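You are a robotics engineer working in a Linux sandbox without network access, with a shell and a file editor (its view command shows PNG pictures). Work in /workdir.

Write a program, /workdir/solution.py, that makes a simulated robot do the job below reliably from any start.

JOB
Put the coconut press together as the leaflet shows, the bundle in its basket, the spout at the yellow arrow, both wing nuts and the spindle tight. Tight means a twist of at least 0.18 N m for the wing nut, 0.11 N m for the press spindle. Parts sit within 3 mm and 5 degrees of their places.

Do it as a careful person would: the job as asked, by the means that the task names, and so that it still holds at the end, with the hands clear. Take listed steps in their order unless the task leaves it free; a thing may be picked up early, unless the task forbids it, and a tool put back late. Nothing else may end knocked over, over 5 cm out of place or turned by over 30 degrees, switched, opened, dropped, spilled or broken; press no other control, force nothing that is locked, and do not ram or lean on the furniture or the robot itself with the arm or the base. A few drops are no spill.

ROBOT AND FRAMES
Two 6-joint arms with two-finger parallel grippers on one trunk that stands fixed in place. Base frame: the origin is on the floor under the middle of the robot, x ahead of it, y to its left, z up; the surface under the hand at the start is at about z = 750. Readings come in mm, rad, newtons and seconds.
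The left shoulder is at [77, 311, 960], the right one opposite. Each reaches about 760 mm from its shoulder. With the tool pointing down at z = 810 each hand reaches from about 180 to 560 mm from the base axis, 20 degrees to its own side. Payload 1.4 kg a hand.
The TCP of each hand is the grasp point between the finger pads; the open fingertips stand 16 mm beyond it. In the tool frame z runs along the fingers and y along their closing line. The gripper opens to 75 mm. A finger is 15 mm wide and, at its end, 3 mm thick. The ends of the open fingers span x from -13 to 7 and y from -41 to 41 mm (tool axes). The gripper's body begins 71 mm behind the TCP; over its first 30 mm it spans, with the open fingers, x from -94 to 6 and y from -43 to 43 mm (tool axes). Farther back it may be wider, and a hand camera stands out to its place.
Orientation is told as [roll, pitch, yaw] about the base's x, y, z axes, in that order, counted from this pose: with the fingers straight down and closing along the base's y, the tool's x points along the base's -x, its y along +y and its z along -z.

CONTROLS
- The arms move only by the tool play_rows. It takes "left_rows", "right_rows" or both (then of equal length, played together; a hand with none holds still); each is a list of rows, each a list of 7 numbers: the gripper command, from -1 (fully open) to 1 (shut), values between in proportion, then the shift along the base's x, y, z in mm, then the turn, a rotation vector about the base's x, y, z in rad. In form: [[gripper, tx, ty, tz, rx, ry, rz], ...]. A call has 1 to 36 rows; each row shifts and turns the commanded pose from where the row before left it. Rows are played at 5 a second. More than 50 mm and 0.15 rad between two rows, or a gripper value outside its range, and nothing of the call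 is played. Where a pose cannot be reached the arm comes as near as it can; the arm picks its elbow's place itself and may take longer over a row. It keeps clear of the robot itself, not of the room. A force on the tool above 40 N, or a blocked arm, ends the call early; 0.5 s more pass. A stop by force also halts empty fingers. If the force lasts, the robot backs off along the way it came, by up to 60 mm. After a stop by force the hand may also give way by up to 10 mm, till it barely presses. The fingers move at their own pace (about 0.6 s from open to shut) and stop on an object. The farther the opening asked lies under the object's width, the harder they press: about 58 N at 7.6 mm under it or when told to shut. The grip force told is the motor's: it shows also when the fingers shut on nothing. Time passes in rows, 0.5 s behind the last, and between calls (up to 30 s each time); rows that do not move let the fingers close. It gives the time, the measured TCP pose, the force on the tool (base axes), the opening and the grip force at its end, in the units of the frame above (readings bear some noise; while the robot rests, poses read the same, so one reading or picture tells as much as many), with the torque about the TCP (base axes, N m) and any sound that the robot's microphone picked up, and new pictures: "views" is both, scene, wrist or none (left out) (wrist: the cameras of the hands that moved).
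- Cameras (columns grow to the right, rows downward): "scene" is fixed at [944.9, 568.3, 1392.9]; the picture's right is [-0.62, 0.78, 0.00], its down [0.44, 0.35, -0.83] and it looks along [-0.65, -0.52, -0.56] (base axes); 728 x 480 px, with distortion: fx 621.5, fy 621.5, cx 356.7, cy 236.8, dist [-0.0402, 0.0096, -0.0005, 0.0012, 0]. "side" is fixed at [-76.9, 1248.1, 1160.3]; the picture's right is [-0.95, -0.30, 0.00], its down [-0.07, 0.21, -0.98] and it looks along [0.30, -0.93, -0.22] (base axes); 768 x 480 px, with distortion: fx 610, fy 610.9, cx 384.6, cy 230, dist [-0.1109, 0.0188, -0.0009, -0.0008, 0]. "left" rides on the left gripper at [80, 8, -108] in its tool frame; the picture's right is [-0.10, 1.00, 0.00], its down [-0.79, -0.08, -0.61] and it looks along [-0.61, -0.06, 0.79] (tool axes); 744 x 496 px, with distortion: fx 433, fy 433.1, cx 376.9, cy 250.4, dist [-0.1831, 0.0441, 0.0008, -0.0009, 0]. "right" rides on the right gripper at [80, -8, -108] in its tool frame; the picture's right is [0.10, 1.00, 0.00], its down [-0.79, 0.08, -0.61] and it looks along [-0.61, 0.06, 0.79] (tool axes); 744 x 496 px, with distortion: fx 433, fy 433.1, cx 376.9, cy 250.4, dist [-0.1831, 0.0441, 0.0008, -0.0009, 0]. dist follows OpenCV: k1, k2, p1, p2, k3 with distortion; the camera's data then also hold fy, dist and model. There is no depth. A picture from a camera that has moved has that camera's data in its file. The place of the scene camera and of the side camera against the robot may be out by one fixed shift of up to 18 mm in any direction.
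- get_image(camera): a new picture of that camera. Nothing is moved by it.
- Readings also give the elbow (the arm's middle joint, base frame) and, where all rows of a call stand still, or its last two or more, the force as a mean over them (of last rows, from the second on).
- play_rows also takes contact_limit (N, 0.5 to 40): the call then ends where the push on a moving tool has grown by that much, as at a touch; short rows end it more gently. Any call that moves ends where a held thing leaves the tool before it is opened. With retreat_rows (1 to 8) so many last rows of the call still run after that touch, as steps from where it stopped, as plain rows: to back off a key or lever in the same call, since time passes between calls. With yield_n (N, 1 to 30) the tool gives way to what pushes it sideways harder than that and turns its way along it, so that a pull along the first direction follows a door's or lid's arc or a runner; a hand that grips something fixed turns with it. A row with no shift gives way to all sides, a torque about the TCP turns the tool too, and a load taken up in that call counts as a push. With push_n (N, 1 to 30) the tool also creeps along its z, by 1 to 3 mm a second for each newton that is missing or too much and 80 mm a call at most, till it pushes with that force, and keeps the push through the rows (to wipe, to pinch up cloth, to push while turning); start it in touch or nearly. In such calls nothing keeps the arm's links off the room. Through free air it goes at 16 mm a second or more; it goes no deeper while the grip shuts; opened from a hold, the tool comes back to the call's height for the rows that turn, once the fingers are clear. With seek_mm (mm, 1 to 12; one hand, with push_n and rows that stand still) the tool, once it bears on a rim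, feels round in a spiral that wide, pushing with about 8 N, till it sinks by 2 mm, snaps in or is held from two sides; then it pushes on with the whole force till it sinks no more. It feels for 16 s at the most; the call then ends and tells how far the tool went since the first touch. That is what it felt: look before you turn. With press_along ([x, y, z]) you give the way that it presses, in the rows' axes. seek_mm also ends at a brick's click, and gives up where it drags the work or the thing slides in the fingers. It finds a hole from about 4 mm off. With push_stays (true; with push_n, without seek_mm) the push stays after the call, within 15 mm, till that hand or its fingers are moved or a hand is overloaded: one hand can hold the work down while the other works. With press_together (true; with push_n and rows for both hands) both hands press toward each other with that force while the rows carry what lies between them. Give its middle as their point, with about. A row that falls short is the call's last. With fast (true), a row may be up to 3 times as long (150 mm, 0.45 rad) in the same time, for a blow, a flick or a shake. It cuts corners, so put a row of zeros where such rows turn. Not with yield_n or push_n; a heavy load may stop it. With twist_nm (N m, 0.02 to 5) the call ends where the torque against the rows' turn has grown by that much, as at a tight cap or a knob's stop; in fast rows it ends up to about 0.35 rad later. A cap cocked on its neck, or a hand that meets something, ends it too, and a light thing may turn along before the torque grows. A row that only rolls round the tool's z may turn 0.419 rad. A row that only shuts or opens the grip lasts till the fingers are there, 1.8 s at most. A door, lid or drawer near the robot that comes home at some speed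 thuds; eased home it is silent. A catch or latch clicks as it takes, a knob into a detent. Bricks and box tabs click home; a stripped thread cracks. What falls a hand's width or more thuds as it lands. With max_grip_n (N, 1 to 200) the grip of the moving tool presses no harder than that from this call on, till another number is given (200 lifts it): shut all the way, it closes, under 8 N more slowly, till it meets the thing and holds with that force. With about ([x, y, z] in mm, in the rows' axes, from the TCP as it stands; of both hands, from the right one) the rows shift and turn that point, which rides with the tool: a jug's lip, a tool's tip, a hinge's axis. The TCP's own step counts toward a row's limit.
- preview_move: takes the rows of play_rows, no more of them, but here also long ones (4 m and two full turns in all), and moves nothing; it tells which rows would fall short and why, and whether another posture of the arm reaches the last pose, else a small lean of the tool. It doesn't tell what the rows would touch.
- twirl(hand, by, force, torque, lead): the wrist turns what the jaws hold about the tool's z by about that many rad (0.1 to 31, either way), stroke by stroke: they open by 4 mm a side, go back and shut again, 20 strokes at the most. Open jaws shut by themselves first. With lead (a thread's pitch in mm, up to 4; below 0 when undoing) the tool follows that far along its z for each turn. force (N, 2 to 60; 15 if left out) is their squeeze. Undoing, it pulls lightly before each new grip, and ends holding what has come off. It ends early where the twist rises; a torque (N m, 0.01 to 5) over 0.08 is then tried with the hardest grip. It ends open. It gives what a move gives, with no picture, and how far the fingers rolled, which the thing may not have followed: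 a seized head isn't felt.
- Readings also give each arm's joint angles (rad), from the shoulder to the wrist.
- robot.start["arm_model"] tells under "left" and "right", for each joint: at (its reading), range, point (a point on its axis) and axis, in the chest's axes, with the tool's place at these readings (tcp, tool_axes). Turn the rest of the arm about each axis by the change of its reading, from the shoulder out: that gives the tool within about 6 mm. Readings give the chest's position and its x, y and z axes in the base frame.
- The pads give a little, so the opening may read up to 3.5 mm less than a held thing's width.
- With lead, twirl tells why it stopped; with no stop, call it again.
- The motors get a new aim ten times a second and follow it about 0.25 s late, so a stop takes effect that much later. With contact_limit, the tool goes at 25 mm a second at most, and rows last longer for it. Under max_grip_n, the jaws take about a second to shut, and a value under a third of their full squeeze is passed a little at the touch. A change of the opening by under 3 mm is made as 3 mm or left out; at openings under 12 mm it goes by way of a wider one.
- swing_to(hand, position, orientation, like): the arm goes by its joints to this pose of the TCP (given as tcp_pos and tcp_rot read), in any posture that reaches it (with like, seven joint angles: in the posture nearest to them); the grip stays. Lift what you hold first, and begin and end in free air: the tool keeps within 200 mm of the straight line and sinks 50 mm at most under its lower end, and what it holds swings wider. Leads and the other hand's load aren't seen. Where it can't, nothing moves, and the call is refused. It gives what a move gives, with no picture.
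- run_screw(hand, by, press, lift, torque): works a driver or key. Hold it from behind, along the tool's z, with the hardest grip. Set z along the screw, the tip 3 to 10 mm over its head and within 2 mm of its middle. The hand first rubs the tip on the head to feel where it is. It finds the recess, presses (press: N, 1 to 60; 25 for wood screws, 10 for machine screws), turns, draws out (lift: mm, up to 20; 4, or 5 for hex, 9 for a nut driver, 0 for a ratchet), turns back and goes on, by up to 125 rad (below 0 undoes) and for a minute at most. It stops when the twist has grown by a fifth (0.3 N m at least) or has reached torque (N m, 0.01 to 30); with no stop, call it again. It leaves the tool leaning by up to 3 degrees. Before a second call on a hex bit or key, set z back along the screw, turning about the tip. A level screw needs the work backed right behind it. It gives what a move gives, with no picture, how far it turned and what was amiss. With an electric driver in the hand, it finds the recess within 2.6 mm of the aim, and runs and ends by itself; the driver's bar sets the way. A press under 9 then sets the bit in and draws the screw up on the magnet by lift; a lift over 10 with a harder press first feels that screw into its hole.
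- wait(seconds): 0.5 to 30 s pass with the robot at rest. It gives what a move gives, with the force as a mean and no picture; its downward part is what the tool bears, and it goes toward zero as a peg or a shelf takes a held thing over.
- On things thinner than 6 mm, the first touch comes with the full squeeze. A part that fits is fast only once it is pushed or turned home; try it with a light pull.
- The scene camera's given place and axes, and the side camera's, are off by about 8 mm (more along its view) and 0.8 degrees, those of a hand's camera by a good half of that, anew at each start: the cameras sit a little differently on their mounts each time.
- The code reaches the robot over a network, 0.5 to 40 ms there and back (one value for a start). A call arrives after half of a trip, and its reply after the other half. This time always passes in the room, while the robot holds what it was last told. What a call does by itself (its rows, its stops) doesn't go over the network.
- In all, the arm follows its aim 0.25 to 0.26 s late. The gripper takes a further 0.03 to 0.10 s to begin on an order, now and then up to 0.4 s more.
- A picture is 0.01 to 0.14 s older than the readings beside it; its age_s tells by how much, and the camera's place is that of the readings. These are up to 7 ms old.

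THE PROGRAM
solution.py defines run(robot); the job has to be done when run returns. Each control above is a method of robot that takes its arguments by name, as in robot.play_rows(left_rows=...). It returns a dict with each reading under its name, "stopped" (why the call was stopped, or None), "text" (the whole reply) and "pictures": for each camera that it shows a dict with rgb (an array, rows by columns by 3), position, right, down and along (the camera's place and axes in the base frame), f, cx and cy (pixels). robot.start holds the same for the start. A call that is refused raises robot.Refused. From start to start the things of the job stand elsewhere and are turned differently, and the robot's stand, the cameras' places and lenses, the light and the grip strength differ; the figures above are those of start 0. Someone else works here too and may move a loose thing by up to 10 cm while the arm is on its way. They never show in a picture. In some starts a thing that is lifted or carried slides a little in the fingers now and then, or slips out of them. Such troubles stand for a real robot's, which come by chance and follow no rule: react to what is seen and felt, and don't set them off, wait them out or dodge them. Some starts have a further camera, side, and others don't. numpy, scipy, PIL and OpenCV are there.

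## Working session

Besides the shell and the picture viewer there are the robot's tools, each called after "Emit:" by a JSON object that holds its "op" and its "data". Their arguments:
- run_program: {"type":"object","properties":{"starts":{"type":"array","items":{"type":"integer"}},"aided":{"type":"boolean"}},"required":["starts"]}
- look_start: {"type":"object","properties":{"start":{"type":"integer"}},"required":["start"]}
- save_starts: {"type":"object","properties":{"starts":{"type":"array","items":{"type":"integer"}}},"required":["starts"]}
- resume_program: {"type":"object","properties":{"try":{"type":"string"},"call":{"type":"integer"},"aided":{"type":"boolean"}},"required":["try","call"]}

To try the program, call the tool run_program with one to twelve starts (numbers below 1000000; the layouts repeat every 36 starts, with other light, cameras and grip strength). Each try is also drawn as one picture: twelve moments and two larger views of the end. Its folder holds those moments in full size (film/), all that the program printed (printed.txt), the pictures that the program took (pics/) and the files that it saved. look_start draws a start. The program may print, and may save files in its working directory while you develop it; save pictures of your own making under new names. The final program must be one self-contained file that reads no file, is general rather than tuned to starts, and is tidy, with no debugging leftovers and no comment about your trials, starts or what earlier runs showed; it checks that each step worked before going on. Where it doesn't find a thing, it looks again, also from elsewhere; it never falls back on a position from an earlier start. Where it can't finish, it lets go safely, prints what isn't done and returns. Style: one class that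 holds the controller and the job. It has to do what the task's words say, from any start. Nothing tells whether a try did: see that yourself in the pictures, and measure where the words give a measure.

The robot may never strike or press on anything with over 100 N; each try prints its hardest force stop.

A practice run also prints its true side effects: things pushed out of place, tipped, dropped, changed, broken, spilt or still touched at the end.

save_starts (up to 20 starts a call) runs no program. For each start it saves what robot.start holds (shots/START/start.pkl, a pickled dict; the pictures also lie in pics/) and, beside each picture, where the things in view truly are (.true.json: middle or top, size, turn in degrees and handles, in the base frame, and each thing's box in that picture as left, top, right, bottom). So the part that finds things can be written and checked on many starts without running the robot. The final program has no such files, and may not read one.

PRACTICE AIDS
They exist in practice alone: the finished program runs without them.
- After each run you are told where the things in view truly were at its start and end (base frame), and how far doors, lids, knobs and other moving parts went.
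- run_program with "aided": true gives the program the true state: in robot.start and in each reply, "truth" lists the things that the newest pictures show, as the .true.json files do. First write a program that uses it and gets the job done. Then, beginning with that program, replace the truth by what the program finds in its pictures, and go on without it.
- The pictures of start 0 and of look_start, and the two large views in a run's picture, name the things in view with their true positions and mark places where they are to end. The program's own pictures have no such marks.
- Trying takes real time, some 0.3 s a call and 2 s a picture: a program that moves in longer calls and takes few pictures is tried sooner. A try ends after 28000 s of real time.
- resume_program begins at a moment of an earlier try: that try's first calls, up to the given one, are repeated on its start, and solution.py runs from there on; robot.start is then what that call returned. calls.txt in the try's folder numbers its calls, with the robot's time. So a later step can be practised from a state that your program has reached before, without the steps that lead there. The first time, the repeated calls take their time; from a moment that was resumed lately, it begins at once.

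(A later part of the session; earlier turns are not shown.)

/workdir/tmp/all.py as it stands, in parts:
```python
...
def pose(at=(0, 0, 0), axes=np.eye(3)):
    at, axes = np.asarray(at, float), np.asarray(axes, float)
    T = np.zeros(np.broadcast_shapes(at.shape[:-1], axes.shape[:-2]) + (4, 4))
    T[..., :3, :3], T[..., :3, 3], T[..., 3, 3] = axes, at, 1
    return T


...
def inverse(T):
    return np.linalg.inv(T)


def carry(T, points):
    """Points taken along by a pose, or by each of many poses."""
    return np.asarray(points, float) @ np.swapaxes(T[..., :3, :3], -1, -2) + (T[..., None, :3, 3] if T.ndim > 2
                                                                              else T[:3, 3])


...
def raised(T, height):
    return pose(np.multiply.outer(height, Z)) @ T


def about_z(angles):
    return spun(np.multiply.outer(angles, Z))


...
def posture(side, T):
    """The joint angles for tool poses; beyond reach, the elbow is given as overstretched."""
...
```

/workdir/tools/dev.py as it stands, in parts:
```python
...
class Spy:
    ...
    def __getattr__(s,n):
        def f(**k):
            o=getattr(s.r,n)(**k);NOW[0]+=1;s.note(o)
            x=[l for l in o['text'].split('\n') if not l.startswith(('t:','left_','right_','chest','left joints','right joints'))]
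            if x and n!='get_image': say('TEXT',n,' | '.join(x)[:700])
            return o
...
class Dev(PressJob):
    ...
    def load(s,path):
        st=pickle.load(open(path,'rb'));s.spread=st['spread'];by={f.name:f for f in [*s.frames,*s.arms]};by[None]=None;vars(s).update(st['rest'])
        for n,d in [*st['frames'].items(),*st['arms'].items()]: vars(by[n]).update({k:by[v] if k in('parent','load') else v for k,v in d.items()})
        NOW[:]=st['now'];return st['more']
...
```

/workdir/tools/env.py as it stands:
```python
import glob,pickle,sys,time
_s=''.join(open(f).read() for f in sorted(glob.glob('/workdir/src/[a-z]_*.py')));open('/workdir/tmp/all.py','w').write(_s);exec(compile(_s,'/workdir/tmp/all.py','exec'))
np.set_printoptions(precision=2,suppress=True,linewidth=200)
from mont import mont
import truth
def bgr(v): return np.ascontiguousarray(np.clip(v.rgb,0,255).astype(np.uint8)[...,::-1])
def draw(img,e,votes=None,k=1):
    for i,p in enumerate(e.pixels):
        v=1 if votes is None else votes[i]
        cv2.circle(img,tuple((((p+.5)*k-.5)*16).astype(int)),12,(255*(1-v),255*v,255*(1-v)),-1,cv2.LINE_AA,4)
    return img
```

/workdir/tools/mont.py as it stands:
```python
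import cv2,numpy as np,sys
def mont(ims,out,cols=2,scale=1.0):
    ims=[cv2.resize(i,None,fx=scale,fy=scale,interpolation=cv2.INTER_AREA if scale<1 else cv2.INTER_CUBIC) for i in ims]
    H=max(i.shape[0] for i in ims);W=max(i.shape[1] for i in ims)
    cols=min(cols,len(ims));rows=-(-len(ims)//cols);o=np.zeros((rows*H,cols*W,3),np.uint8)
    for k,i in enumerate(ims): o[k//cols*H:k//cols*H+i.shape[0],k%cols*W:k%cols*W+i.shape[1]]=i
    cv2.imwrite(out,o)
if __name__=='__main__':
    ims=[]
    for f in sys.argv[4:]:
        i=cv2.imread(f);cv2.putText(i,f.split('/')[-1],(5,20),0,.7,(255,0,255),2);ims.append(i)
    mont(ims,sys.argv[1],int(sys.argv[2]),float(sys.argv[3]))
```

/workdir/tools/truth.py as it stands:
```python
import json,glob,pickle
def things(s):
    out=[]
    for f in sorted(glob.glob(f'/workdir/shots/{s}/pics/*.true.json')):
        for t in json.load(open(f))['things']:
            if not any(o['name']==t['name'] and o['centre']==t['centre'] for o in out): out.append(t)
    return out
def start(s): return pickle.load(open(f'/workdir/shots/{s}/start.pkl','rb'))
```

```bash
cd /workdir; ls runs | tail -1; grep -v -E "see . (pan|basket|bundle|plate|.* tube|.* board|beam|socket|.* nut|leaflet|base)|  miss|set_grip .* => 40" runs/022_start0/log.txt | sed 's/ cpu.*//' | cut -c1-170 | awk 'NR<24 || NR>70'
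```

```text
022_start0
 515  971.8 travel r [ 302. -415. 1045.]  err [1.0 -0.2 1.1 0.1 0.0 -0.3]
 516  974.6 travel l [387.  23. 997.]  err [-0.4 0.9 -2.3 0.4 0.3 -0.1]
 517  974.6  see l spindle True m0.75 w253 [2.2 5.7 0.8 0.1 0.0 4.5] -> [393.3  28.6 900.7] y173.0 l0.2
 519  977.3 set_grip left => 0 F[-0.2 -0.1  2.1] M[ 0.    0.04 -0.04] o23.2
 519  977.3 regrip left spindle => (np.True_, 'rel yaw 30 lean 34', '[1.4 0.2 0.1 0.2 -0.4 0.0]')
 520  980.3 twist left spindle => (None, '134', 'F[-3.   1.4 -2.9] M[-0.05  0.07  0.05] o23.2')
 523  984.7  see l spindle True m0.70 w217 [-0.5 -0.3 0.2 -0.0 -0.1 -0.0] -> [393.1  27.9 899.3] y39.0 l0.2
 525  987.2 set_grip left => 0 F[0.9 0.1 1.3] M[ 0.03  0.07 -0.03] o22.4
 525  987.2 regrip left spindle => (np.True_, 'rel yaw 165 lean 41', '[0.0 -0.4 1.2 -0.1 0.1 -0.0]')
 526  990.1 twist left spindle => (None, '134', 'F[-2.8  0.7 -2.8] M[-0.14 -0.04  0.01] o22.4')
 529  994.3  see l spindle True m0.75 w286 [-0.1 0.0 -0.4 0.2 -0.3 0.2] -> [392.9  27.7 897.8] y-95.3 l0.1
 531  996.9 set_grip left => 0 F[ 0.3 -1.6  2.4] M[ 0.13  0.11 -0.01] o22.4
 531  996.9 regrip left spindle => (np.True_, 'rel yaw -60 lean 41', '[0.2 0.0 0.8 0.2 -0.2 -0.4]')
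 532  999.8 twist left spindle => (None, '142', 'F[-1.7  0.4 -1.8] M[ 0.02 -0.07  0.07] o22.4')
 535 1004.2  see l spindle True m0.79 w288 [-0.5 -0.2 -0.7 0.0 0.3 -11.4] -> [392.6  27.5 896.3] y111.5 l0.1
 537 1007.2 set_grip left => 0 F[ 0.7 -1.1  1.7] M[ 0.04 -0.08  0.  ] o22.4
 537 1007.2 regrip left spindle => (np.True_, 'rel yaw 75 lean 34', '[2.1 1.0 4.8 0.2 -0.8 0.1]')
 538 1010.6 TEXT play_rows stops so far: 1 | stopped in row 12 (left hand): the arm was blocked; the commanded pose is now the measured one
 538 1010.6 twist left spindle => ('stopped in row 12 (left hand): the arm w', '134', 'F[-6.8  4.4  1.3] M[-0.69 -1.08 -0.02] o22.4')
 539 1012.1 TEXT play_rows stops so far: 2 | stopped in row 2 (left hand): the arm was blocked; the commanded pose is now the measured one
 540 1013.5 TEXT play_rows stops so far: 3 | stopped in row 2 (left hand): the arm was blocked; the commanded pose is now the measured one
 540 1013.5 tighten left spindle => False
 541 1014.5 TEXT play_rows stops so far: 3
 568 1047.6 TEXT play_rows stops so far: 3
 569 1050.3 TEXT play_rows stops so far: 3
 570 1050.3  see l spindle True m0.38 w177 [0.7 0.3 -1.1 0.2 -0.3 -2.6] -> [392.7  27.  893.2] y-158.3 l0.2
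 571 1052.0 TEXT play_rows stops so far: 3
 572 1052.9 TEXT play_rows stops so far: 3
 572 1052.9 set_grip left => 0 F[ 0.8 -2.3  0.5] M[-0.14 -0.09 -0.03] o22.8
 572 1052.9 regrip left spindle => (np.True_, 'rel yaw -0 lean 41', '[0.7 1.0 -2.6 1.0 0.1 -0.5]')
 573 1056.2 TEXT play_rows stops so far: 3
 573 1056.2 twist left spindle => (None, '142', 'F[-1.5 -0.1  0.6] M[0.33 0.48 0.03] o22.8')
 574 1057.2 TEXT play_rows stops so far: 3
 575 1061.3 TEXT play_rows stops so far: 3
 576 1061.3  see l spindle False m0.34 w243 [0.6 0.7 -1.0 0.2 -0.0 -8.0] -> [392.5  26.8 892.1] y60.8 l0.2
 577 1063.0 TEXT play_rows stops so far: 3
 578 1063.9 TEXT play_rows stops so far: 3
 578 1063.9 set_grip left => 0 F[ 2.5 -1.8  2.2] M[0.03 0.01 0.  ] o22.4
 578 1063.9 regrip left spindle => (np.True_, 'rel yaw 150 lean 47', '[0.4 0.0 0.9 0.8 0.3 -0.7]')
 579 1067.6 TEXT play_rows stops so far: 3
 579 1067.6 twist left spindle => (None, '149', 'F[-3.7  0.7 -0.4] M[0.14 0.19 0.06] o22.4')
 580 1068.5 TEXT play_rows stops so far: 3
 581 1072.1 TEXT play_rows stops so far: 3
 582 1072.1  see l spindle True m0.36 w295 [-0.5 -0.1 -0.8 -0.1 0.1 5.5] -> [392.5  26.7 890.2] y-82.7 l0.2
 583 1073.8 TEXT play_rows stops so far: 3
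 584 1074.7 TEXT play_rows stops so far: 3
 584 1074.7 set_grip left => 0 F[-0.4 -0.8  1.9] M[0.03 0.03 0.05] o22.4
 584 1074.7 regrip left spindle => (np.True_, 'rel yaw -60 lean 47', '[0.6 -0.1 1.6 0.5 0.4 -0.7]')
 585 1077.6 TEXT play_rows stops so far: 3
 585 1077.6 twist left spindle => (None, '149', 'F[-2.6  0.7 -3.9] M[0.07 0.22 0.03] o22.4')
 586 1078.5 TEXT play_rows stops so far: 3
 587 1082.3 TEXT play_rows stops so far: 3
 588 1082.3  see l spindle True m0.39 w282 [0.4 0.1 -1.6 0.1 0.1 -10.9] -> [392.5  26.6 888.2] y117.4 l0.2
 589 1084.0 TEXT play_rows stops so far: 3
 590 1085.3 TEXT play_rows stops so far: 3
 590 1085.3 set_grip left => 0 F[ 0.  -1.4  1.7] M[-0.08 -0.06 -0.04] o23.2
 590 1085.3 regrip left spindle => (np.True_, 'rel yaw 75 lean 34', '[1.4 1.1 1.5 0.8 -0.3 -0.8]')
 591 1088.7 TEXT play_rows stops so far: 4 | stopped in row 12 (left hand): the arm was blocked; the commanded pose is now the measured one
 591 1088.7 twist left spindle => ('stopped in row 12 (left hand): the arm w', '142', 'F[-0.8  0.2 -0.6] M[-0.11 -0.09  0.08] o22.8')
 592 1090.1 TEXT play_rows stops so far: 5 | stopped in row 2 (left hand): the arm was blocked; the commanded pose is now the measured one
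 593 1091.0 TEXT play_rows stops so far: 5
 593 1091.0 tighten left spindle => False
 594 1092.0 TEXT play_rows stops so far: 5
 595 1096.9 TEXT play_rows stops so far: 5
 596 1096.9  see l spindle True m0.38 w248 [0.5 0.2 -1.3 0.2 0.0 -0.1] -> [392.5  26.6 886.5] y-21.7 l0.2
 597 1098.6 TEXT play_rows stops so far: 5
 598 1099.5 TEXT play_rows stops so far: 5
 598 1099.5 set_grip left => 0 F[ 0.2 -0.7  3.7] M[-0.09  0.01 -0.02] o22.8
 598 1099.5 regrip left spindle => (np.True_, 'rel yaw -135 lean 34', '[1.5 0.2 5.8 0.6 -0.3 -0.7]')
 599 1102.8 TEXT play_rows stops so far: 5
 599 1102.8 twist left spindle => (None, '142', 'F[-2.4  0.6  0. ] M[0.1  0.12 0.01] o22.8')
 600 1103.8 TEXT play_rows stops so far: 5
 601 1107.6 TEXT play_rows stops so far: 5
 602 1107.6  see l spindle True m0.38 w200 [0.1 0.2 -0.5 0.2 -0.1 1.7] -> [392.5  26.5 885.1] y-162.0 l0.2
 603 1109.3 TEXT play_rows stops so far: 5
 604 1110.2 TEXT play_rows stops so far: 5
 604 1110.2 set_grip left => 0 F[-1.   2.1  1.5] M[ 0.02  0.01 -0.03] o22.4
 604 1110.2 regrip left spindle => (np.True_, 'rel yaw 15 lean 47', '[0.7 0.7 0.5 1.3 0.2 -0.8]')
 605 1114.1 TEXT play_rows stops so far: 5
 605 1114.1 twist left spindle => (None, '149', 'F[-6.1  1.6 -1.8] M[0.08 0.17 0.03] o22.4')
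 606 1115.0 TEXT play_rows stops so far: 5
 607 1118.8 TEXT play_rows stops so far: 5
 608 1118.8  see l spindle False m0.33 w244 [0.3 -0.1 -0.8 0.0 -0.1 12.0] -> [392.5  26.5 883.8] y49.4 l0.2
 609 1120.5 TEXT play_rows stops so far: 5
 610 1121.8 TEXT play_rows stops so far: 5
 610 1121.8 set_grip left => 0 F[ 1.  -1.5 -0.1] M[-0.05 -0.01  0.02] o23.2
 610 1121.8 regrip left spindle => (np.True_, 'rel yaw 150 lean 34', '[1.5 0.4 -0.6 0.7 0.1 -0.6]')
 611 1125.2 TEXT play_rows stops so far: 5
 611 1125.2 twist left spindle => (None, '134', 'F[-2.3 -0.7 -0.1] M[0.19 0.44 0.02] o23.2')
 612 1126.1 TEXT play_rows stops so far: 5
 613 1129.8 TEXT play_rows stops so far: 5
 614 1129.8  see l spindle True m0.39 w276 [0.1 -0.1 -1.3 -0.0 -0.0 4.7] -> [392.5  26.6 881.9] y-79.7 l0.2
 615 1131.5 TEXT play_rows stops so far: 5
 616 1132.4 TEXT play_rows stops so far: 5
 616 1132.4 set_grip left => 0 F[ 0.3 -1.1  1. ] M[ 0.06  0.01 -0.01] o23.2
 616 1132.4 regrip left spindle => (np.True_, 'rel yaw -75 lean 34', '[0.3 -0.3 -3.4 1.0 0.7 -1.0]')
 617 1134.4 TEXT play_rows stops so far: 5 | stopped in row 7 (left hand): the torque grew by the amount asked; the commanded pose is now the measured one
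 617 1134.4 twist left spindle => ('stopped in row 7 (left hand): the torque', '142', 'F[-0.2  0.4  1.7] M[-0.01 -0.13 -0.07] o22.8')
 618 1135.3 TEXT play_rows stops so far: 5
 618 1135.3 torque_on left spindle => 0.18 o22.8
 619 1136.2 TEXT play_rows stops so far: 5
 619 1136.2 torque_on left spindle => 0.25 o22.8
 620 1137.1 TEXT play_rows stops so far: 5
 620 1137.1 torque_on left spindle => 0.60 o22.8
 621 1138.0 TEXT play_rows stops so far: 5
 621 1138.0 tighten left spindle => True
 622 1139.0 TEXT play_rows stops so far: 5
 623 1142.4 TEXT play_rows stops so far: 5
 624 1142.4  see l spindle False m0.33 w170 [0.4 0.4 -0.3 0.4 -0.3 -2.9] -> [392.5  26.5 881.3] y-151.8 l0.2
 625 1144.1 TEXT play_rows stops so far: 5
 626 1145.0 TEXT play_rows stops so far: 5
 626 1145.0 set_grip left => 0 F[1.  0.4 1.2] M[0.03 0.1  0.08] o22.8
 626 1145.0 regrip left spindle => (np.True_, 'rel yaw -0 lean 41', '[0.5 -0.1 -0.5 0.2 0.1 0.1]')
 627 1145.9 TEXT play_rows stops so far: 5 | stopped in row 2 (left hand): the torque grew by the amount asked; the commanded pose is now the measured one
 627 1145.9 twist left spindle => ('stopped in row 2 (left hand): the torque', '149', 'F[-0.4  1.1  0.1] M[ 0.19  0.07 -0.04] o22.8')
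 628 1147.0 TEXT play_rows stops so far: 5
 628 1147.0 torque_on left spindle => 0.23 o22.8
 629 1147.9 TEXT play_rows stops so far: 5
 629 1147.9 torque_on left spindle => 0.37 o23.2
 630 1148.8 TEXT play_rows stops so far: 5
 630 1148.8 torque_on left spindle => 0.29 o22.8
 631 1149.7 TEXT play_rows stops so far: 5
 631 1149.7 tighten left spindle => True
 632 1150.6 TEXT play_rows stops so far: 5
 633 1153.2 TEXT play_rows stops so far: 5
 634 1153.2  see l spindle False m0.34 w189 [0.0 0.1 -0.3 0.2 -0.1 0.1] -> [392.5  26.5 881.2] y-152.5 l0.2
 635 1154.9 TEXT play_rows stops so far: 5
 636 1155.8 TEXT play_rows stops so far: 5
 636 1155.8 set_grip left => 0 F[ 1.4 -1.7  1.9] M[0.04 0.06 0.05] o22.8
 636 1155.8 regrip left spindle => (np.True_, 'rel yaw -0 lean 34', '[0.8 0.8 0.6 -0.0 0.2 0.2]')
 637 1156.6 TEXT play_rows stops so far: 5 | stopped in row 2 (left hand): the torque grew by the amount asked; the commanded pose is now the measured one
 637 1156.6 twist left spindle => ('stopped in row 2 (left hand): the torque', '149', 'F[-0.7  1.2  0.3] M[ 0.12  0.12 -0.08] o23.2')
 638 1157.6 TEXT play_rows stops so far: 5
 638 1157.6 torque_on left spindle => 0.19 o23.2
 639 1158.5 TEXT play_rows stops so far: 5
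 639 1158.5 torque_on left spindle => 0.29 o23.2
 640 1159.4 TEXT play_rows stops so far: 5
 640 1159.4 torque_on left spindle => 0.30 o23.2
 641 1160.3 TEXT play_rows stops so far: 5
 641 1160.3 torque_on left spindle => 0.03 o22.8
 642 1161.2 TEXT play_rows stops so far: 5
 642 1161.2 torque_on left spindle => 0.11 o22.4
 643 1162.1 TEXT play_rows stops so far: 5
 643 1162.1 torque_on left spindle => 0.18 o22.4
 644 1163.0 TEXT play_rows stops so far: 5
 644 1163.0 torque_on left spindle => 0.37 o22.4
 645 1163.9 TEXT play_rows stops so far: 5
 645 1163.9 torque_on left spindle => 0.56 o22.4
 646 1164.8 TEXT play_rows stops so far: 5
 646 1164.8 tighten left spindle => True
 647 1165.8 TEXT play_rows stops so far: 5
 648 1168.3 TEXT play_rows stops so far: 5
 649 1168.3  see l spindle False m0.35 w187 [0.3 0.4 -0.6 0.4 -0.1 -0.5] -> [392.6  26.6 881.2] y-153.1 l0.2
 650 1170.0 TEXT play_rows stops so far: 5
 651 1170.9 TEXT play_rows stops so far: 5
 651 1170.9 set_grip left => 0 F[ 1.4 -0.9  1.1] M[-0.05  0.04 -0.03] o22.8
 651 1170.9 regrip left spindle => (np.True_, 'rel yaw -0 lean 34', '[-0.3 -0.4 -2.0 0.0 0.2 -0.0]')
 652 1171.8 TEXT play_rows stops so far: 5 | stopped in row 2 (left hand): the torque grew by the amount asked; the commanded pose is now the measured one
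 652 1171.8 twist left spindle => ('stopped in row 2 (left hand): the torque', '142', 'F[-0.9  2.2 -0.3] M[ 0.23  0.12 -0.09] o22.8')
 653 1172.7 TEXT play_rows stops so far: 5
 653 1172.7 torque_on left spindle => 0.13 o22.8
 654 1173.7 TEXT play_rows stops so far: 5
 654 1173.7 torque_on left spindle => 0.24 o22.8
 655 1174.6 TEXT play_rows stops so far: 5
 655 1174.6 torque_on left spindle => 0.15 o22.8
 656 1175.5 TEXT play_rows stops so far: 5
 656 1175.5 torque_on left spindle => 0.18 o22.8
 657 1176.4 TEXT play_rows stops so far: 5
 657 1176.4 torque_on left spindle => 0.08 o22.4
 658 1177.3 TEXT play_rows stops so far: 5
 658 1177.3 torque_on left spindle => 0.23 o22.4
 659 1178.2 TEXT play_rows stops so far: 5
 659 1178.2 torque_on left spindle => 0.49 o22.4
 660 1179.1 TEXT play_rows stops so far: 5
 660 1179.1 tighten left spindle => True
 661 1180.0 TEXT play_rows stops so far: 5
 662 1182.7 TEXT play_rows stops so far: 5
 663 1182.7  see l spindle True m0.36 w197 [0.1 -0.0 -0.1 0.3 -0.5 -1.1] -> [392.6  26.6 881. ] y-155.8 l0.2
 664 1184.3 TEXT play_rows stops so far: 5
 665 1185.2 TEXT play_rows stops so far: 5
 665 1185.2 set_grip left => 0 F[ 2.2 -2.7  0.8] M[0.04 0.11 0.07] o22.8
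 665 1185.2 regrip left spindle => (np.True_, 'rel yaw -0 lean 34', '[0.0 -0.0 -1.5 0.1 0.2 0.6]')
 666 1186.1 TEXT play_rows stops so far: 5 | stopped in row 2 (left hand): the torque grew by the amount asked; the commanded pose is now the measured one
 666 1186.1 twist left spindle => ('stopped in row 2 (left hand): the torque', '142', 'F[-1.9  3.6 -0.4] M[ 0.17  0.03 -0.06] o22.8')
 667 1187.0 TEXT play_rows stops so far: 5
 667 1187.0 torque_on left spindle => 0.20 o22.8
 668 1188.0 TEXT play_rows stops so far: 5
 668 1188.0 torque_on left spindle => 0.15 o22.8
 669 1188.9 TEXT play_rows stops so far: 5
 669 1188.9 torque_on left spindle => 0.21 o22.8
 670 1189.8 TEXT play_rows stops so far: 5
 670 1189.8 torque_on left spindle => 0.14 o22.8
 671 1190.7 TEXT play_rows stops so far: 5
 671 1190.7 torque_on left spindle => 0.23 o22.4
 672 1191.6 TEXT play_rows stops so far: 5
 672 1191.6 torque_on left spindle => 0.35 o22.4
 673 1192.5 TEXT play_rows stops so far: 5
 673 1192.5 torque_on left spindle => 0.56 o22.4
 674 1193.4 TEXT play_rows stops so far: 5
 674 1193.4 tighten left spindle => True
 675 1194.3 TEXT play_rows stops so far: 5
 676 1196.9 TEXT play_rows stops so far: 5
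 677 1196.9  see l spindle False m0.33 w191 [0.4 0.0 -0.1 0.2 -0.2 -1.6] -> [392.6  26.6 880.9] y-156.7 l0.2
 678 1198.6 TEXT play_rows stops so far: 5
 679 1199.5 TEXT play_rows stops so far: 5
 679 1199.5 set_grip left => 0 F[0.4 0.1 0.3] M[-0.1   0.09 -0.01] o22.8
 679 1199.5 regrip left spindle => (np.True_, 'rel yaw -0 lean 34', '[0.1 -0.1 -0.8 -0.1 -0.1 0.2]')
 680 1200.4 TEXT play_rows stops so far: 5 | stopped in row 2 (left hand): the torque grew by the amount asked; the commanded pose is now the measured one
 680 1200.4 twist left spindle => ('stopped in row 2 (left hand): the torque', '142', 'F[-1.   0.9  0.5] M[ 0.2   0.03 -0.11] o23.2')
 681 1201.3 TEXT play_rows stops so far: 5
 681 1201.3 torque_on left spindle => 0.09 o22.8
 682 1202.2 TEXT play_rows stops so far: 5
 682 1202.2 torque_on left spindle => 0.22 o22.8
 683 1203.1 TEXT play_rows stops so far: 5
 683 1203.1 torque_on left spindle => 0.10 o22.8
 684 1204.0 TEXT play_rows stops so far: 5
 684 1204.0 torque_on left spindle => 0.10 o22.4
 685 1204.9 TEXT play_rows stops so far: 5
 685 1204.9 torque_on left spindle => 0.25 o22.4
 686 1205.8 TEXT play_rows stops so far: 5
 686 1205.8 torque_on left spindle => 0.45 o22.4
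 687 1206.8 TEXT play_rows stops so far: 5
 687 1206.8 tighten left spindle => True
 688 1207.7 TEXT play_rows stops so far: 5
 689 1210.2 TEXT play_rows stops so far: 5
 690 1210.2  see l spindle False m0.34 w187 [0.2 0.2 -0.2 0.3 -0.3 0.4] -> [392.6  26.6 880.9] y-157.8 l0.2
< truncated lines 229-1014 >
...indle => 0.47 o22.4
1141 1682.7 TEXT play_rows stops so far: 5
1141 1682.7 tighten left spindle => True
1142 1683.6 TEXT play_rows stops so far: 5
1143 1686.0 TEXT play_rows stops so far: 5
1144 1686.0  see l spindle True m0.76 w226 [-0.2 -0.2 0.1 -0.2 0.1 1.1] -> [392.2  25.5 880.4] y170.5 l0.2
1145 1687.6 TEXT play_rows stops so far: 5
1146 1688.5 TEXT play_rows stops so far: 5
1146 1688.5 set_grip left => 0 F[-1.3  0.6  0.3] M[-0.03  0.04 -0.03] o23.2
1146 1688.5 regrip left spindle => (np.True_, 'rel yaw 30 lean 34', '[-0.3 0.3 -1.5 -0.1 0.2 0.6]')
1147 1689.4 TEXT play_rows stops so far: 5 | stopped in row 2 (left hand): the torque grew by the amount asked; the commanded pose is now the measured one
1147 1689.4 twist left spindle => ('stopped in row 2 (left hand): the torque', '142', 'F[ 0.6  2.1 -2.6] M[ 0.28  0.14 -0.12] o22.4')
1148 1690.3 TEXT play_rows stops so far: 5
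1148 1690.3 torque_on left spindle => -0.02 o22.4
1149 1691.2 TEXT play_rows stops so far: 5
1149 1691.2 torque_on left spindle => 0.22 o22.4
1150 1692.2 TEXT play_rows stops so far: 5
1150 1692.2 torque_on left spindle => 0.23 o22.4
1151 1693.1 TEXT play_rows stops so far: 5
1151 1693.1 torque_on left spindle => 0.16 o22.4
1152 1694.0 TEXT play_rows stops so far: 5
1152 1694.0 torque_on left spindle => 0.31 o22.4
1153 1694.9 TEXT play_rows stops so far: 5
1153 1694.9 torque_on left spindle => 0.50 o22.4
1154 1695.8 TEXT play_rows stops so far: 5
1154 1695.8 tighten left spindle => True
1155 1696.7 TEXT play_rows stops so far: 5
1156 1699.3 TEXT play_rows stops so far: 5
1157 1699.3  see l spindle True m0.75 w220 [-0.2 -0.2 0.3 -0.1 0.0 1.4] -> [392.2  25.4 880.5] y170.4 l0.2
1158 1701.0 TEXT play_rows stops so far: 5
1159 1701.9 TEXT play_rows stops so far: 5
1159 1701.9 set_grip left => 0 F[-0.7  0.9  0.5] M[0.03 0.05 0.01] o23.2
1159 1701.9 regrip left spindle => (np.True_, 'rel yaw 30 lean 34', '[-0.8 0.5 -0.9 0.0 0.2 1.0]')
1160 1702.8 TEXT play_rows stops so far: 5 | stopped in row 2 (left hand): the torque grew by the amount asked; the commanded pose is now the measured one
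1160 1702.8 twist left spindle => ('stopped in row 2 (left hand): the torque', '134', 'F[-1.2  0.6 -0.7] M[ 0.12 -0.03 -0.08] o22.8')
1161 1703.7 TEXT play_rows stops so far: 5
1161 1703.7 torque_on left spindle => 0.14 o22.8
1162 1704.6 TEXT play_rows stops so far: 5
1162 1704.6 torque_on left spindle => 0.19 o22.8
1163 1705.5 TEXT play_rows stops so far: 5
1163 1705.5 torque_on left spindle => 0.08 o22.4
1164 1706.5 TEXT play_rows stops so far: 5
1164 1706.5 torque_on left spindle => 0.16 o22.4
1165 1707.4 TEXT play_rows stops so far: 5
1165 1707.4 torque_on left spindle => 0.32 o22.4
1166 1708.3 TEXT play_rows stops so far: 5
1166 1708.3 torque_on left spindle => 0.43 o22.4
1167 1709.2 TEXT play_rows stops so far: 5
1167 1709.2 tighten left spindle => True
1168 1710.1 TEXT play_rows stops so far: 5
1169 1712.7 TEXT play_rows stops so far: 5
1170 1712.7  see l spindle True m0.75 w226 [-0.2 -0.2 -0.0 -0.2 0.1 1.3] -> [392.2  25.4 880.4] y170.5 l0.2
1171 1714.3 TEXT play_rows stops so far: 5
1172 1715.2 TEXT play_rows stops so far: 5
1172 1715.2 set_grip left => 0 F[-1.4  3.5 -0.2] M[-0.06  0.   -0.04] o23.2
1172 1715.2 regrip left spindle => (np.True_, 'rel yaw 30 lean 34', '[-0.2 0.3 -2.3 -0.0 0.3 0.6]')
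1173 1716.2 TEXT play_rows stops so far: 5 | stopped in row 3 (left hand): the torque grew by the amount asked; the commanded pose is now the measured one
1173 1716.2 twist left spindle => ('stopped in row 3 (left hand): the torque', '134', 'F[ 0.3  0.5 -1.9] M[ 0.18  0.06 -0.08] o22.8')
1174 1717.1 TEXT play_rows stops so far: 5
1174 1717.1 torque_on left spindle => 0.03 o22.4
1175 1718.0 TEXT play_rows stops so far: 5
1175 1718.0 torque_on left spindle => 0.17 o22.4
1176 1718.9 TEXT play_rows stops so far: 5
1176 1718.9 torque_on left spindle => 0.18 o22.4
1177 1719.8 TEXT play_rows stops so far: 5
1177 1719.8 torque_on left spindle => 0.35 o22.4
1178 1720.8 TEXT play_rows stops so far: 5
1178 1720.8 torque_on left spindle => 0.45 o22.4
1179 1721.7 TEXT play_rows stops so far: 5
1179 1721.7 tighten left spindle => True
1180 1722.6 TEXT play_rows stops so far: 5
1181 1725.3 TEXT play_rows stops so far: 5
1182 1725.3  see l spindle True m0.72 w258 [0.5 0.6 0.3 0.2 -0.2 2.5] -> [392.2  25.4 880.8] y170.5 l0.2
1183 1726.9 TEXT play_rows stops so far: 5
1184 1727.9 TEXT play_rows stops so far: 5
1184 1727.9 set_grip left => 0 F[0.4 1.  0.3] M[0.09 0.14 0.08] o22.4
1184 1727.9 regrip left spindle => (np.True_, 'rel yaw 45 lean 47', '[0.1 1.2 -1.5 -0.1 -0.2 0.8]')
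1185 1728.8 TEXT play_rows stops so far: 5 | stopped in row 3 (left hand): the torque grew by the amount asked; the commanded pose is now the measured one
1185 1728.8 twist left spindle => ('stopped in row 3 (left hand): the torque', '149', 'F[-0.5  3.  -2.2] M[ 0.12  0.07 -0.13] o22.4')
1186 1729.7 TEXT play_rows stops so far: 5
1186 1729.7 torque_on left spindle => 0.51 o22.4
1187 1730.6 TEXT play_rows stops so far: 5
1187 1730.6 torque_on left spindle => 0.55 o22.8
1188 1731.5 TEXT play_rows stops so far: 5
1188 1731.5 tighten left spindle => True
1189 1732.4 TEXT play_rows stops so far: 5
1190 1735.0 TEXT play_rows stops so far: 5
1191 1735.0  see l spindle True m0.75 w224 [0.5 0.1 -0.7 -0.2 0.1 2.0] -> [392.2  25.5 880.6] y170.6 l0.2
1192 1736.7 TEXT play_rows stops so far: 5
1193 1737.6 TEXT play_rows stops so far: 5
1193 1737.6 set_grip left => 0 F[ 1.1 -2.3  0.8] M[0.09 0.07 0.  ] o23.2
1193 1737.6 regrip left spindle => (np.True_, 'rel yaw 30 lean 34', '[-0.3 0.2 0.6 -0.1 0.1 0.3]')
1194 1738.6 TEXT play_rows stops so far: 5 | stopped in row 3 (left hand): the torque grew by the amount asked; the commanded pose is now the measured one
1194 1738.6 twist left spindle => ('stopped in row 3 (left hand): the torque', '134', 'F[-0.3  1.9 -0.6] M[ 0.07  0.14 -0.13] o22.4')
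1195 1739.5 TEXT play_rows stops so far: 5
1195 1739.5 torque_on left spindle => 0.16 o22.4
1196 1740.4 TEXT play_rows stops so far: 5
1196 1740.4 torque_on left spindle => 0.19 o22.4
1197 1741.3 TEXT play_rows stops so far: 5
1197 1741.3 torque_on left spindle => 0.17 o22.4
1198 1742.2 TEXT play_rows stops so far: 5
1198 1742.2 torque_on left spindle => 0.26 o22.4
1199 1743.1 TEXT play_rows stops so far: 5
1199 1743.1 torque_on left spindle => 0.44 o22.4
1200 1744.0 TEXT play_rows stops so far: 5
1200 1744.0 tighten left spindle => True
1201 1744.9 TEXT play_rows stops so far: 5
1202 1747.5 TEXT play_rows stops so far: 5
1203 1747.5  see l spindle True m0.72 w257 [0.1 0.4 0.2 0.3 -0.1 3.7] -> [392.2  25.5 880.8] y170.6 l0.2
1204 1749.1 TEXT play_rows stops so far: 5
1205 1750.0 TEXT play_rows stops so far: 5
1205 1750.0 set_grip left => 0 F[-0.4  3.2 -0.2] M[-0.02  0.    0.05] o22.4
1205 1750.0 regrip left spindle => (np.True_, 'rel yaw 45 lean 47', '[0.4 0.5 1.3 -0.3 -0.1 0.8]')
1206 1750.9 TEXT play_rows stops so far: 5 | stopped in row 2 (left hand): the torque grew by the amount asked; the commanded pose is now the measured one
1206 1750.9 twist left spindle => ('stopped in row 2 (left hand): the torque', '149', 'F[ 0.6  2.  -0.2] M[ 0.2   0.14 -0.08] o22.4')
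1207 1751.8 TEXT play_rows stops so far: 5
1207 1751.8 torque_on left spindle => 0.45 o22.4
1208 1752.7 TEXT play_rows stops so far: 5
1208 1752.7 torque_on left spindle => 0.56 o22.8
1209 1753.7 TEXT play_rows stops so far: 5
1209 1753.7 tighten left spindle => True
1210 1754.6 TEXT play_rows stops so far: 5
1211 1757.1 TEXT play_rows stops so far: 5
1212 1757.1  see l spindle True m0.76 w225 [0.6 0.2 -0.7 -0.2 -0.0 1.3] -> [392.3  25.5 880.7] y170.6 l0.2
1213 1758.8 TEXT play_rows stops so far: 5
1214 1759.7 TEXT play_rows stops so far: 5
1214 1759.7 set_grip left => 0 F[-2.3  0.6  0.4] M[ 0.   -0.01 -0.03] o23.2
1214 1759.7 regrip left spindle => (np.True_, 'rel yaw 30 lean 34', '[-0.0 0.2 -2.6 -0.1 -0.1 0.2]')
1215 1760.7 TEXT play_rows stops so far: 5 | stopped in row 3 (left hand): the torque grew by the amount asked; the commanded pose is now the measured one
1215 1760.7 twist left spindle => ('stopped in row 3 (left hand): the torque', '134', 'F[-0.7  1.  -1.8] M[ 0.15  0.11 -0.14] o22.4')
1216 1761.6 TEXT play_rows stops so far: 5
1216 1761.6 torque_on left spindle => 0.15 o22.4
1217 1762.5 TEXT play_rows stops so far: 5
1217 1762.5 torque_on left spindle => 0.12 o22.4
1218 1763.4 TEXT play_rows stops so far: 5
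1218 1763.4 torque_on left spindle => 0.26 o22.4
1219 1764.3 TEXT play_rows stops so far: 5
1219 1764.3 torque_on left spindle => 0.31 o22.4
1220 1765.2 TEXT play_rows stops so far: 5
1220 1765.2 torque_on left spindle => 0.45 o22.4
1221 1766.1 TEXT play_rows stops so far: 5
1221 1766.1 tighten left spindle => True
1222 1767.0 TEXT play_rows stops so far: 5
1223 1769.8 TEXT play_rows stops so far: 5
1224 1769.8  see l spindle True m0.74 w262 [0.1 0.3 0.2 0.2 -0.1 2.2] -> [392.3  25.5 880.8] y170.6 l0.2
1225 1771.5 TEXT play_rows stops so far: 5
1226 1772.4 TEXT play_rows stops so far: 5
1226 1772.4 set_grip left => 0 F[-0.9  2.5  0.8] M[-0.04  0.01  0.01] o22.4
1226 1772.4 regrip left spindle => (np.True_, 'rel yaw 45 lean 47', '[-0.0 0.5 -0.8 -0.1 0.1 1.0]')
1227 1773.3 TEXT play_rows stops so far: 5 | stopped in row 2 (left hand): the torque grew by the amount asked; the commanded pose is now the measured one
1227 1773.3 twist left spindle => ('stopped in row 2 (left hand): the torque', '149', 'F[-0.6  2.2 -3.1] M[ 0.11  0.08 -0.05] o22.4')
1228 1774.2 TEXT play_rows stops so far: 5
1228 1774.2 torque_on left spindle => 0.38 o22.4
1229 1775.1 TEXT play_rows stops so far: 5
1229 1775.1 torque_on left spindle => 0.64 o22.8
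1230 1776.0 TEXT play_rows stops so far: 5
1230 1776.0 tighten left spindle => True
1231 1777.0 TEXT play_rows stops so far: 5
1232 1779.5 TEXT play_rows stops so far: 5
1233 1779.5  see l spindle True m0.76 w226 [0.3 0.1 -0.6 -0.2 0.1 1.5] -> [392.3  25.6 880.6] y170.7 l0.2
1234 1781.2 TEXT play_rows stops so far: 5
1235 1782.1 TEXT play_rows stops so far: 5
1235 1782.1 set_grip left => 0 F[ 1.3 -3.   1.8] M[0.16 0.08 0.02] o23.2
1235 1782.1 regrip left spindle => (np.True_, 'rel yaw 30 lean 34', '[-0.3 0.4 1.5 -0.0 -0.0 0.4]')
1236 1783.1 TEXT play_rows stops so far: 5 | stopped in row 3 (left hand): the torque grew by the amount asked; the commanded pose is now the measured one
1236 1783.1 twist left spindle => ('stopped in row 3 (left hand): the torque', '134', 'F[-0.8  1.9  1.1] M[ 0.09  0.11 -0.11] o22.8')
1237 1784.0 TEXT play_rows stops so far: 5
1237 1784.0 torque_on left spindle => 0.00 o22.4
1238 1784.9 TEXT play_rows stops so far: 5
1238 1784.9 torque_on left spindle => 0.19 o22.4
1239 1785.8 TEXT play_rows stops so far: 5
1239 1785.8 torque_on left spindle => 0.21 o22.4
1240 1786.7 TEXT play_rows stops so far: 5
1240 1786.7 torque_on left spindle => 0.24 o22.4
1241 1787.6 TEXT play_rows stops so far: 5
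1241 1787.6 torque_on left spindle => 0.32 o22.4
1242 1788.5 TEXT play_rows stops so far: 5
1242 1788.5 torque_on left spindle => 0.57 o22.4
1243 1789.5 TEXT play_rows stops so far: 5
1243 1789.5 tighten left spindle => True
1244 1790.6 TEXT play_rows stops so far: 5
1245 1793.1 TEXT play_rows stops so far: 5
1246 1793.1  see l spindle True m0.74 w263 [0.2 0.4 0.1 0.2 -0.1 2.2] -> [392.3  25.6 880.8] y170.6 l0.2
1247 1794.8 TEXT play_rows stops so far: 5
1248 1795.7 TEXT play_rows stops so far: 5
1248 1795.7 set_grip left => 0 F[1.1 0.  1.9] M[ 0.03  0.09 -0.01] o22.4
1248 1795.7 regrip left spindle => (np.True_, 'rel yaw 45 lean 47', '[-0.1 0.4 0.8 -0.2 -0.2 0.5]')
1249 1796.6 TEXT play_rows stops so far: 5 | stopped in row 3 (left hand): the torque grew by the amount asked; the commanded pose is now the measured one
1249 1796.6 twist left spindle => ('stopped in row 3 (left hand): the torque', '149', 'F[-0.5  2.7 -2.1] M[ 0.16  0.12 -0.11] o22.4')
1250 1797.5 TEXT play_rows stops so far: 5
1250 1797.5 torque_on left spindle => 0.56 o22.4
1251 1798.5 TEXT play_rows stops so far: 5
1251 1798.5 torque_on left spindle => 0.52 o22.8
1252 1799.4 TEXT play_rows stops so far: 5
1252 1799.4 tighten left spindle => True
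1253 1800.3 TEXT play_rows stops so far: 5
1254 1802.9 TEXT play_rows stops so far: 5
1255 1802.9  see l spindle True m0.77 w226 [0.5 0.1 -0.6 -0.3 -0.0 1.6] -> [392.3  25.7 880.7] y170.6 l0.2
1256 1804.6 TEXT play_rows stops so far: 5
1257 1805.5 TEXT play_rows stops so far: 5
1257 1805.5 set_grip left => 0 F[-1.1  0.9  1.3] M[ 0.    0.03 -0.05] o23.2
1257 1805.5 regrip left spindle => (np.True_, 'rel yaw 30 lean 34', '[0.8 0.6 0.9 0.1 -0.0 0.6]')
1258 1806.4 TEXT play_rows stops so far: 5 | stopped in row 3 (left hand): the torque grew by the amount asked; the commanded pose is now the measured one
1258 1806.4 twist left spindle => ('stopped in row 3 (left hand): the torque', '134', 'F[-0.1  2.1 -2.2] M[ 0.12  0.13 -0.17] o22.4')
1259 1807.3 TEXT play_rows stops so far: 5
1259 1807.3 torque_on left spindle => 0.15 o22.4
1260 1808.2 TEXT play_rows stops so far: 5
1260 1808.2 torque_on left spindle => 0.14 o22.4
1261 1809.1 TEXT play_rows stops so far: 5
1261 1809.1 torque_on left spindle => 0.15 o22.4
1262 1810.1 TEXT play_rows stops so far: 5
1262 1810.1 torque_on left spindle => 0.13 o22.4
1263 1811.0 TEXT play_rows stops so far: 5
1263 1811.0 torque_on left spindle => 0.30 o22.4
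1264 1811.9 TEXT play_rows stops so far: 5
1264 1811.9 torque_on left spindle => 0.45 o22.4
1265 1812.8 TEXT play_rows stops so far: 5
1265 1812.8 tighten left spindle => True
1266 1813.5 TEXT play_rows stops so far: 5
1267 1815.9 TEXT play_rows stops so far: 5
1268 1815.9  see l spindle True m0.75 w229 [-0.3 -0.2 0.1 -0.0 0.0 1.0] -> [392.3  25.6 880.6] y170.4 l0.2
1269 1817.6 TEXT play_rows stops so far: 5
1270 1818.5 TEXT play_rows stops so far: 5
1270 1818.5 set_grip left => 0 F[ 0.8 -0.5  1.8] M[-0.08  0.1  -0.06] o23.2
1270 1818.5 regrip left spindle => (np.True_, 'rel yaw 30 lean 34', '[-0.7 0.0 0.0 0.1 -0.0 0.6]')
1271 1819.4 TEXT play_rows stops so far: 5 | stopped in row 3 (left hand): the torque grew by the amount asked; the commanded pose is now the measured one
1271 1819.4 twist left spindle => ('stopped in row 3 (left hand): the torque', '134', 'F[-0.9  3.9 -1.2] M[ 0.16  0.17 -0.14] o22.4')
1272 1820.3 TEXT play_rows stops so far: 5
1272 1820.3 torque_on left spindle => 0.10 o22.4
1273 1821.2 TEXT play_rows stops so far: 5
1273 1821.2 torque_on left spindle => 0.15 o22.4
1274 1822.2 TEXT play_rows stops so far: 5
1274 1822.2 torque_on left spindle => 0.17 o22.4
1275 1823.1 TEXT play_rows stops so far: 5
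1275 1823.1 torque_on left spindle => 0.25 o22.4
1276 1824.0 TEXT play_rows stops so far: 5
1276 1824.0 torque_on left spindle => 0.38 o22.4
1277 1824.9 TEXT play_rows stops so far: 5
1277 1824.9 tighten left spindle => True
1278 1825.6 TEXT play_rows stops so far: 5
1278 1825.6 screw spindle => False
1279 1825.6  see l spindle True m0.67 w194 [0.5 1.3 0.2 -0.1 0.2 1.6] -> [392.6  26.7 880.8] y170.8 l0.4
1280 1825.6
```

```bash
cd /workdir && sed -i "s/if x and n!='get_image': say/x=[l for l in x if not l.startswith('stops so far')]\n            if x and n!='get_image': say/" tools/dev.py; awk '$1>=535 && $1<=566' runs/022_start0/log.txt | grep -v "so far: .$" | sed 's/ cpu.*//' | cut -c1-150 | head -32; cat > tools/t.py <<'E'
from env import *
for n in (535,543,588,596):
    fs=glob.glob('/workdir/runs/022_start0/s%04d.pkl'%n)
    if not fs: print(n,'none');continue
    st=pickle.load(open(fs[0],'rb'));a=st['arms']['left'];print(n,a['q'],a['faults'][0]*57.3)
    if n in(535,588):
        T=raised(a['told'],-14.);ax=pose(carry(T,[1.5,0,10.5]))
        for g in (60,90,110,120,134): print(g,posture(1,ax@about_z(-np.radians(g))@inverse(ax)@T))
print(pickle.load(open('/workdir/shots/0/start.pkl','rb'))['arm_model']['left']['joints'] if 0 else [j['range'] for j in pickle.load(open('/workdir/shots/0/start.pkl','rb'))['arm_model']['left']['joints']])
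E
cd tools; python3 t.py
```

```text
 535 1004.2  see l beam True m0.75 w124 [-1.3 -0.8 1.0 -0.1 0.1 -0.1] -> [391.5  27.4 880.6] y-161.4 l0.7
 535 1004.2  see l spindle True m0.79 w288 [-0.5 -0.2 -0.7 0.0 0.3 -11.4] -> [392.6  27.5 896.3] y111.5 l0.1
 537 1007.2 set_grip left => 0 F[ 0.7 -1.1  1.7] M[ 0.04 -0.08  0.  ] o22.4
 537 1007.2 regrip left spindle => (np.True_, 'rel yaw 75 lean 34', '[2.1 1.0 4.8 0.2 -0.8 0.1]')
 538 1010.6 TEXT play_rows stops so far: 1 | stopped in row 12 (left hand): the arm was blocked; the commanded pose is now the measured one
 538 1010.6 twist left spindle => ('stopped in row 12 (left hand): the arm w', '134', 'F[-6.8  4.4  1.3] M[-0.69 -1.08 -0.02] o22.4')
 539 1012.1 TEXT play_rows stops so far: 2 | stopped in row 2 (left hand): the arm was blocked; the commanded pose is now the measured one
 540 1013.5 TEXT play_rows stops so far: 3 | stopped in row 2 (left hand): the arm was blocked; the commanded pose is now the measured one
 540 1013.5 tighten left spindle => False
 541 1014.5 set_grip left => 40 F[ 1.5 -0.2  0.4] M[0.04 0.02 0.05] o40.7
 543 1018.8  see l beam True m0.86 w51 [-0.2 -1.9 0.5 0.1 0.0 -0.4] -> [391.5  27.  880.6] y-161.5 l0.7
 543 1018.8  see l spindle True m0.72 w264 [-0.4 0.0 -0.1 0.3 0.0 4.5] -> [392.5  27.2 895.1] y-11.8 l0.2
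 545 1021.4 set_grip left => 0 F[-0.4  0.8  0.2] M[-0.02  0.03  0.03] o22.4
 545 1021.4 regrip left spindle => (np.True_, 'rel yaw -135 lean 47', '[0.1 -0.4 1.2 1.6 0.7 -0.9]')
 546 1024.7 twist left spindle => (None, '142', 'F[1.3 0.2 0.7] M[0.02 0.35 0.01] o22.4')
 547 1025.7 set_grip left => 40 F[-2.8  1.4 -1.1] M[ 0.04 -0.01  0.07] o39.5
 549 1029.4  see l beam True m0.63 w76 [-0.5 -1.1 0.6 -0.1 0.0 -0.3] -> [391.4  26.8 880.8] y-161.6 l0.7
 549 1029.4  see l spindle True m0.68 w180 [0.4 0.3 -0.8 0.0 0.2 0.1] -> [392.6  27.1 893.6] y-153.7 l0.2
 551 1032.0 set_grip left => 0 F[ 0.1 -1.9  0.6] M[0.01 0.01 0.03] o23.2
 551 1032.0 regrip left spindle => (np.True_, 'rel yaw -0 lean 41', '[-0.4 -0.1 -0.6 1.8 0.3 -1.1]')
 552 1033.0 TEXT play_rows stops so far: 3 | stopped in row 3 (left hand): the torque grew by the amount asked; the commanded pose is now the measured
 552 1033.0 twist left spindle => ('stopped in row 3 (left hand): the torque', '142', 'F[-0.8  2.3  0.3] M[-0.21  0.03 -0.02] o23.2')
 553 1033.9 torque_on left spindle => 0.04 o23.2
 554 1034.8 torque_on left spindle => -0.01 o23.2
 555 1035.7 torque_on left spindle => 0.01 o23.2
 556 1036.6 torque_on left spindle => 0.07 o23.2
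 557 1037.5 torque_on left spindle => 0.03 o23.2
 558 1038.4 torque_on left spindle => 0.04 o23.2
 559 1039.4 torque_on left spindle => 0.06 o23.2
 560 1040.3 torque_on left spindle => 0.11 o23.2
 561 1041.2 torque_on left spindle => 0.03 o23.2
 562 1042.1 torque_on left spindle => 0.02 o23.2
535 [0.83 0.4  1.29 1.13 2.11 1.02] [ 0.06  0.16  0.03  1.25 -0.26  2.44]
60 [ 0.68  0.2   1.65  0.68  1.51 -0.07]
90 [ 0.6   0.28  1.53  0.84  1.18 -0.59]
110 [ 0.56  0.41  1.34  1.09  1.03 -0.99]
120 [ 0.55  0.49  1.21  1.25  0.98 -1.2 ]
134 [ 0.55  0.63  0.98  1.51  0.95 -1.5 ]
543 [0.94 0.47 1.26 1.23 2.39 1.31] [ 0.06  0.16  0.03  1.25 -0.25  2.44]
588 [0.84 0.45 1.25 1.18 2.14 1.12] [ 0.06  0.16  0.05  1.24 -0.28  2.44]
60 [0.7  0.2  1.68 0.64 1.57 0.01]
90 [ 0.62  0.26  1.59  0.76  1.23 -0.51]
110 [ 0.57  0.37  1.43  0.97  1.06 -0.89]
120 [ 0.56  0.44  1.32  1.12  1.   -1.1 ]
134 [ 0.55  0.57  1.12  1.36  0.96 -1.4 ]
596 [0.84 0.46 1.25 1.19 2.13 1.13] [ 0.06  0.16  0.06  1.25 -0.28  2.44]Traceback (most recent call last):
  File "/workdir/tools/t.py", line 9, in <module>
    print(pickle.load(open('/workdir/shots/0/start.pkl','rb'))['arm_model']['left']['joints'] if 0 else [j['range'] for j in pickle.load(open('/workdir/shots/0/start.pkl','rb'))['arm_model']['left']['joints']])
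                                                                                                                             ~~~~~~~~~~~~~~~~~~~~~~~~~~~~~~~~~~~~~~~~~~~~~~~~~~~~~~~~~~~~~~~~~~~~~~~~~^^^^^^^^^^
KeyError: 'joints'
```

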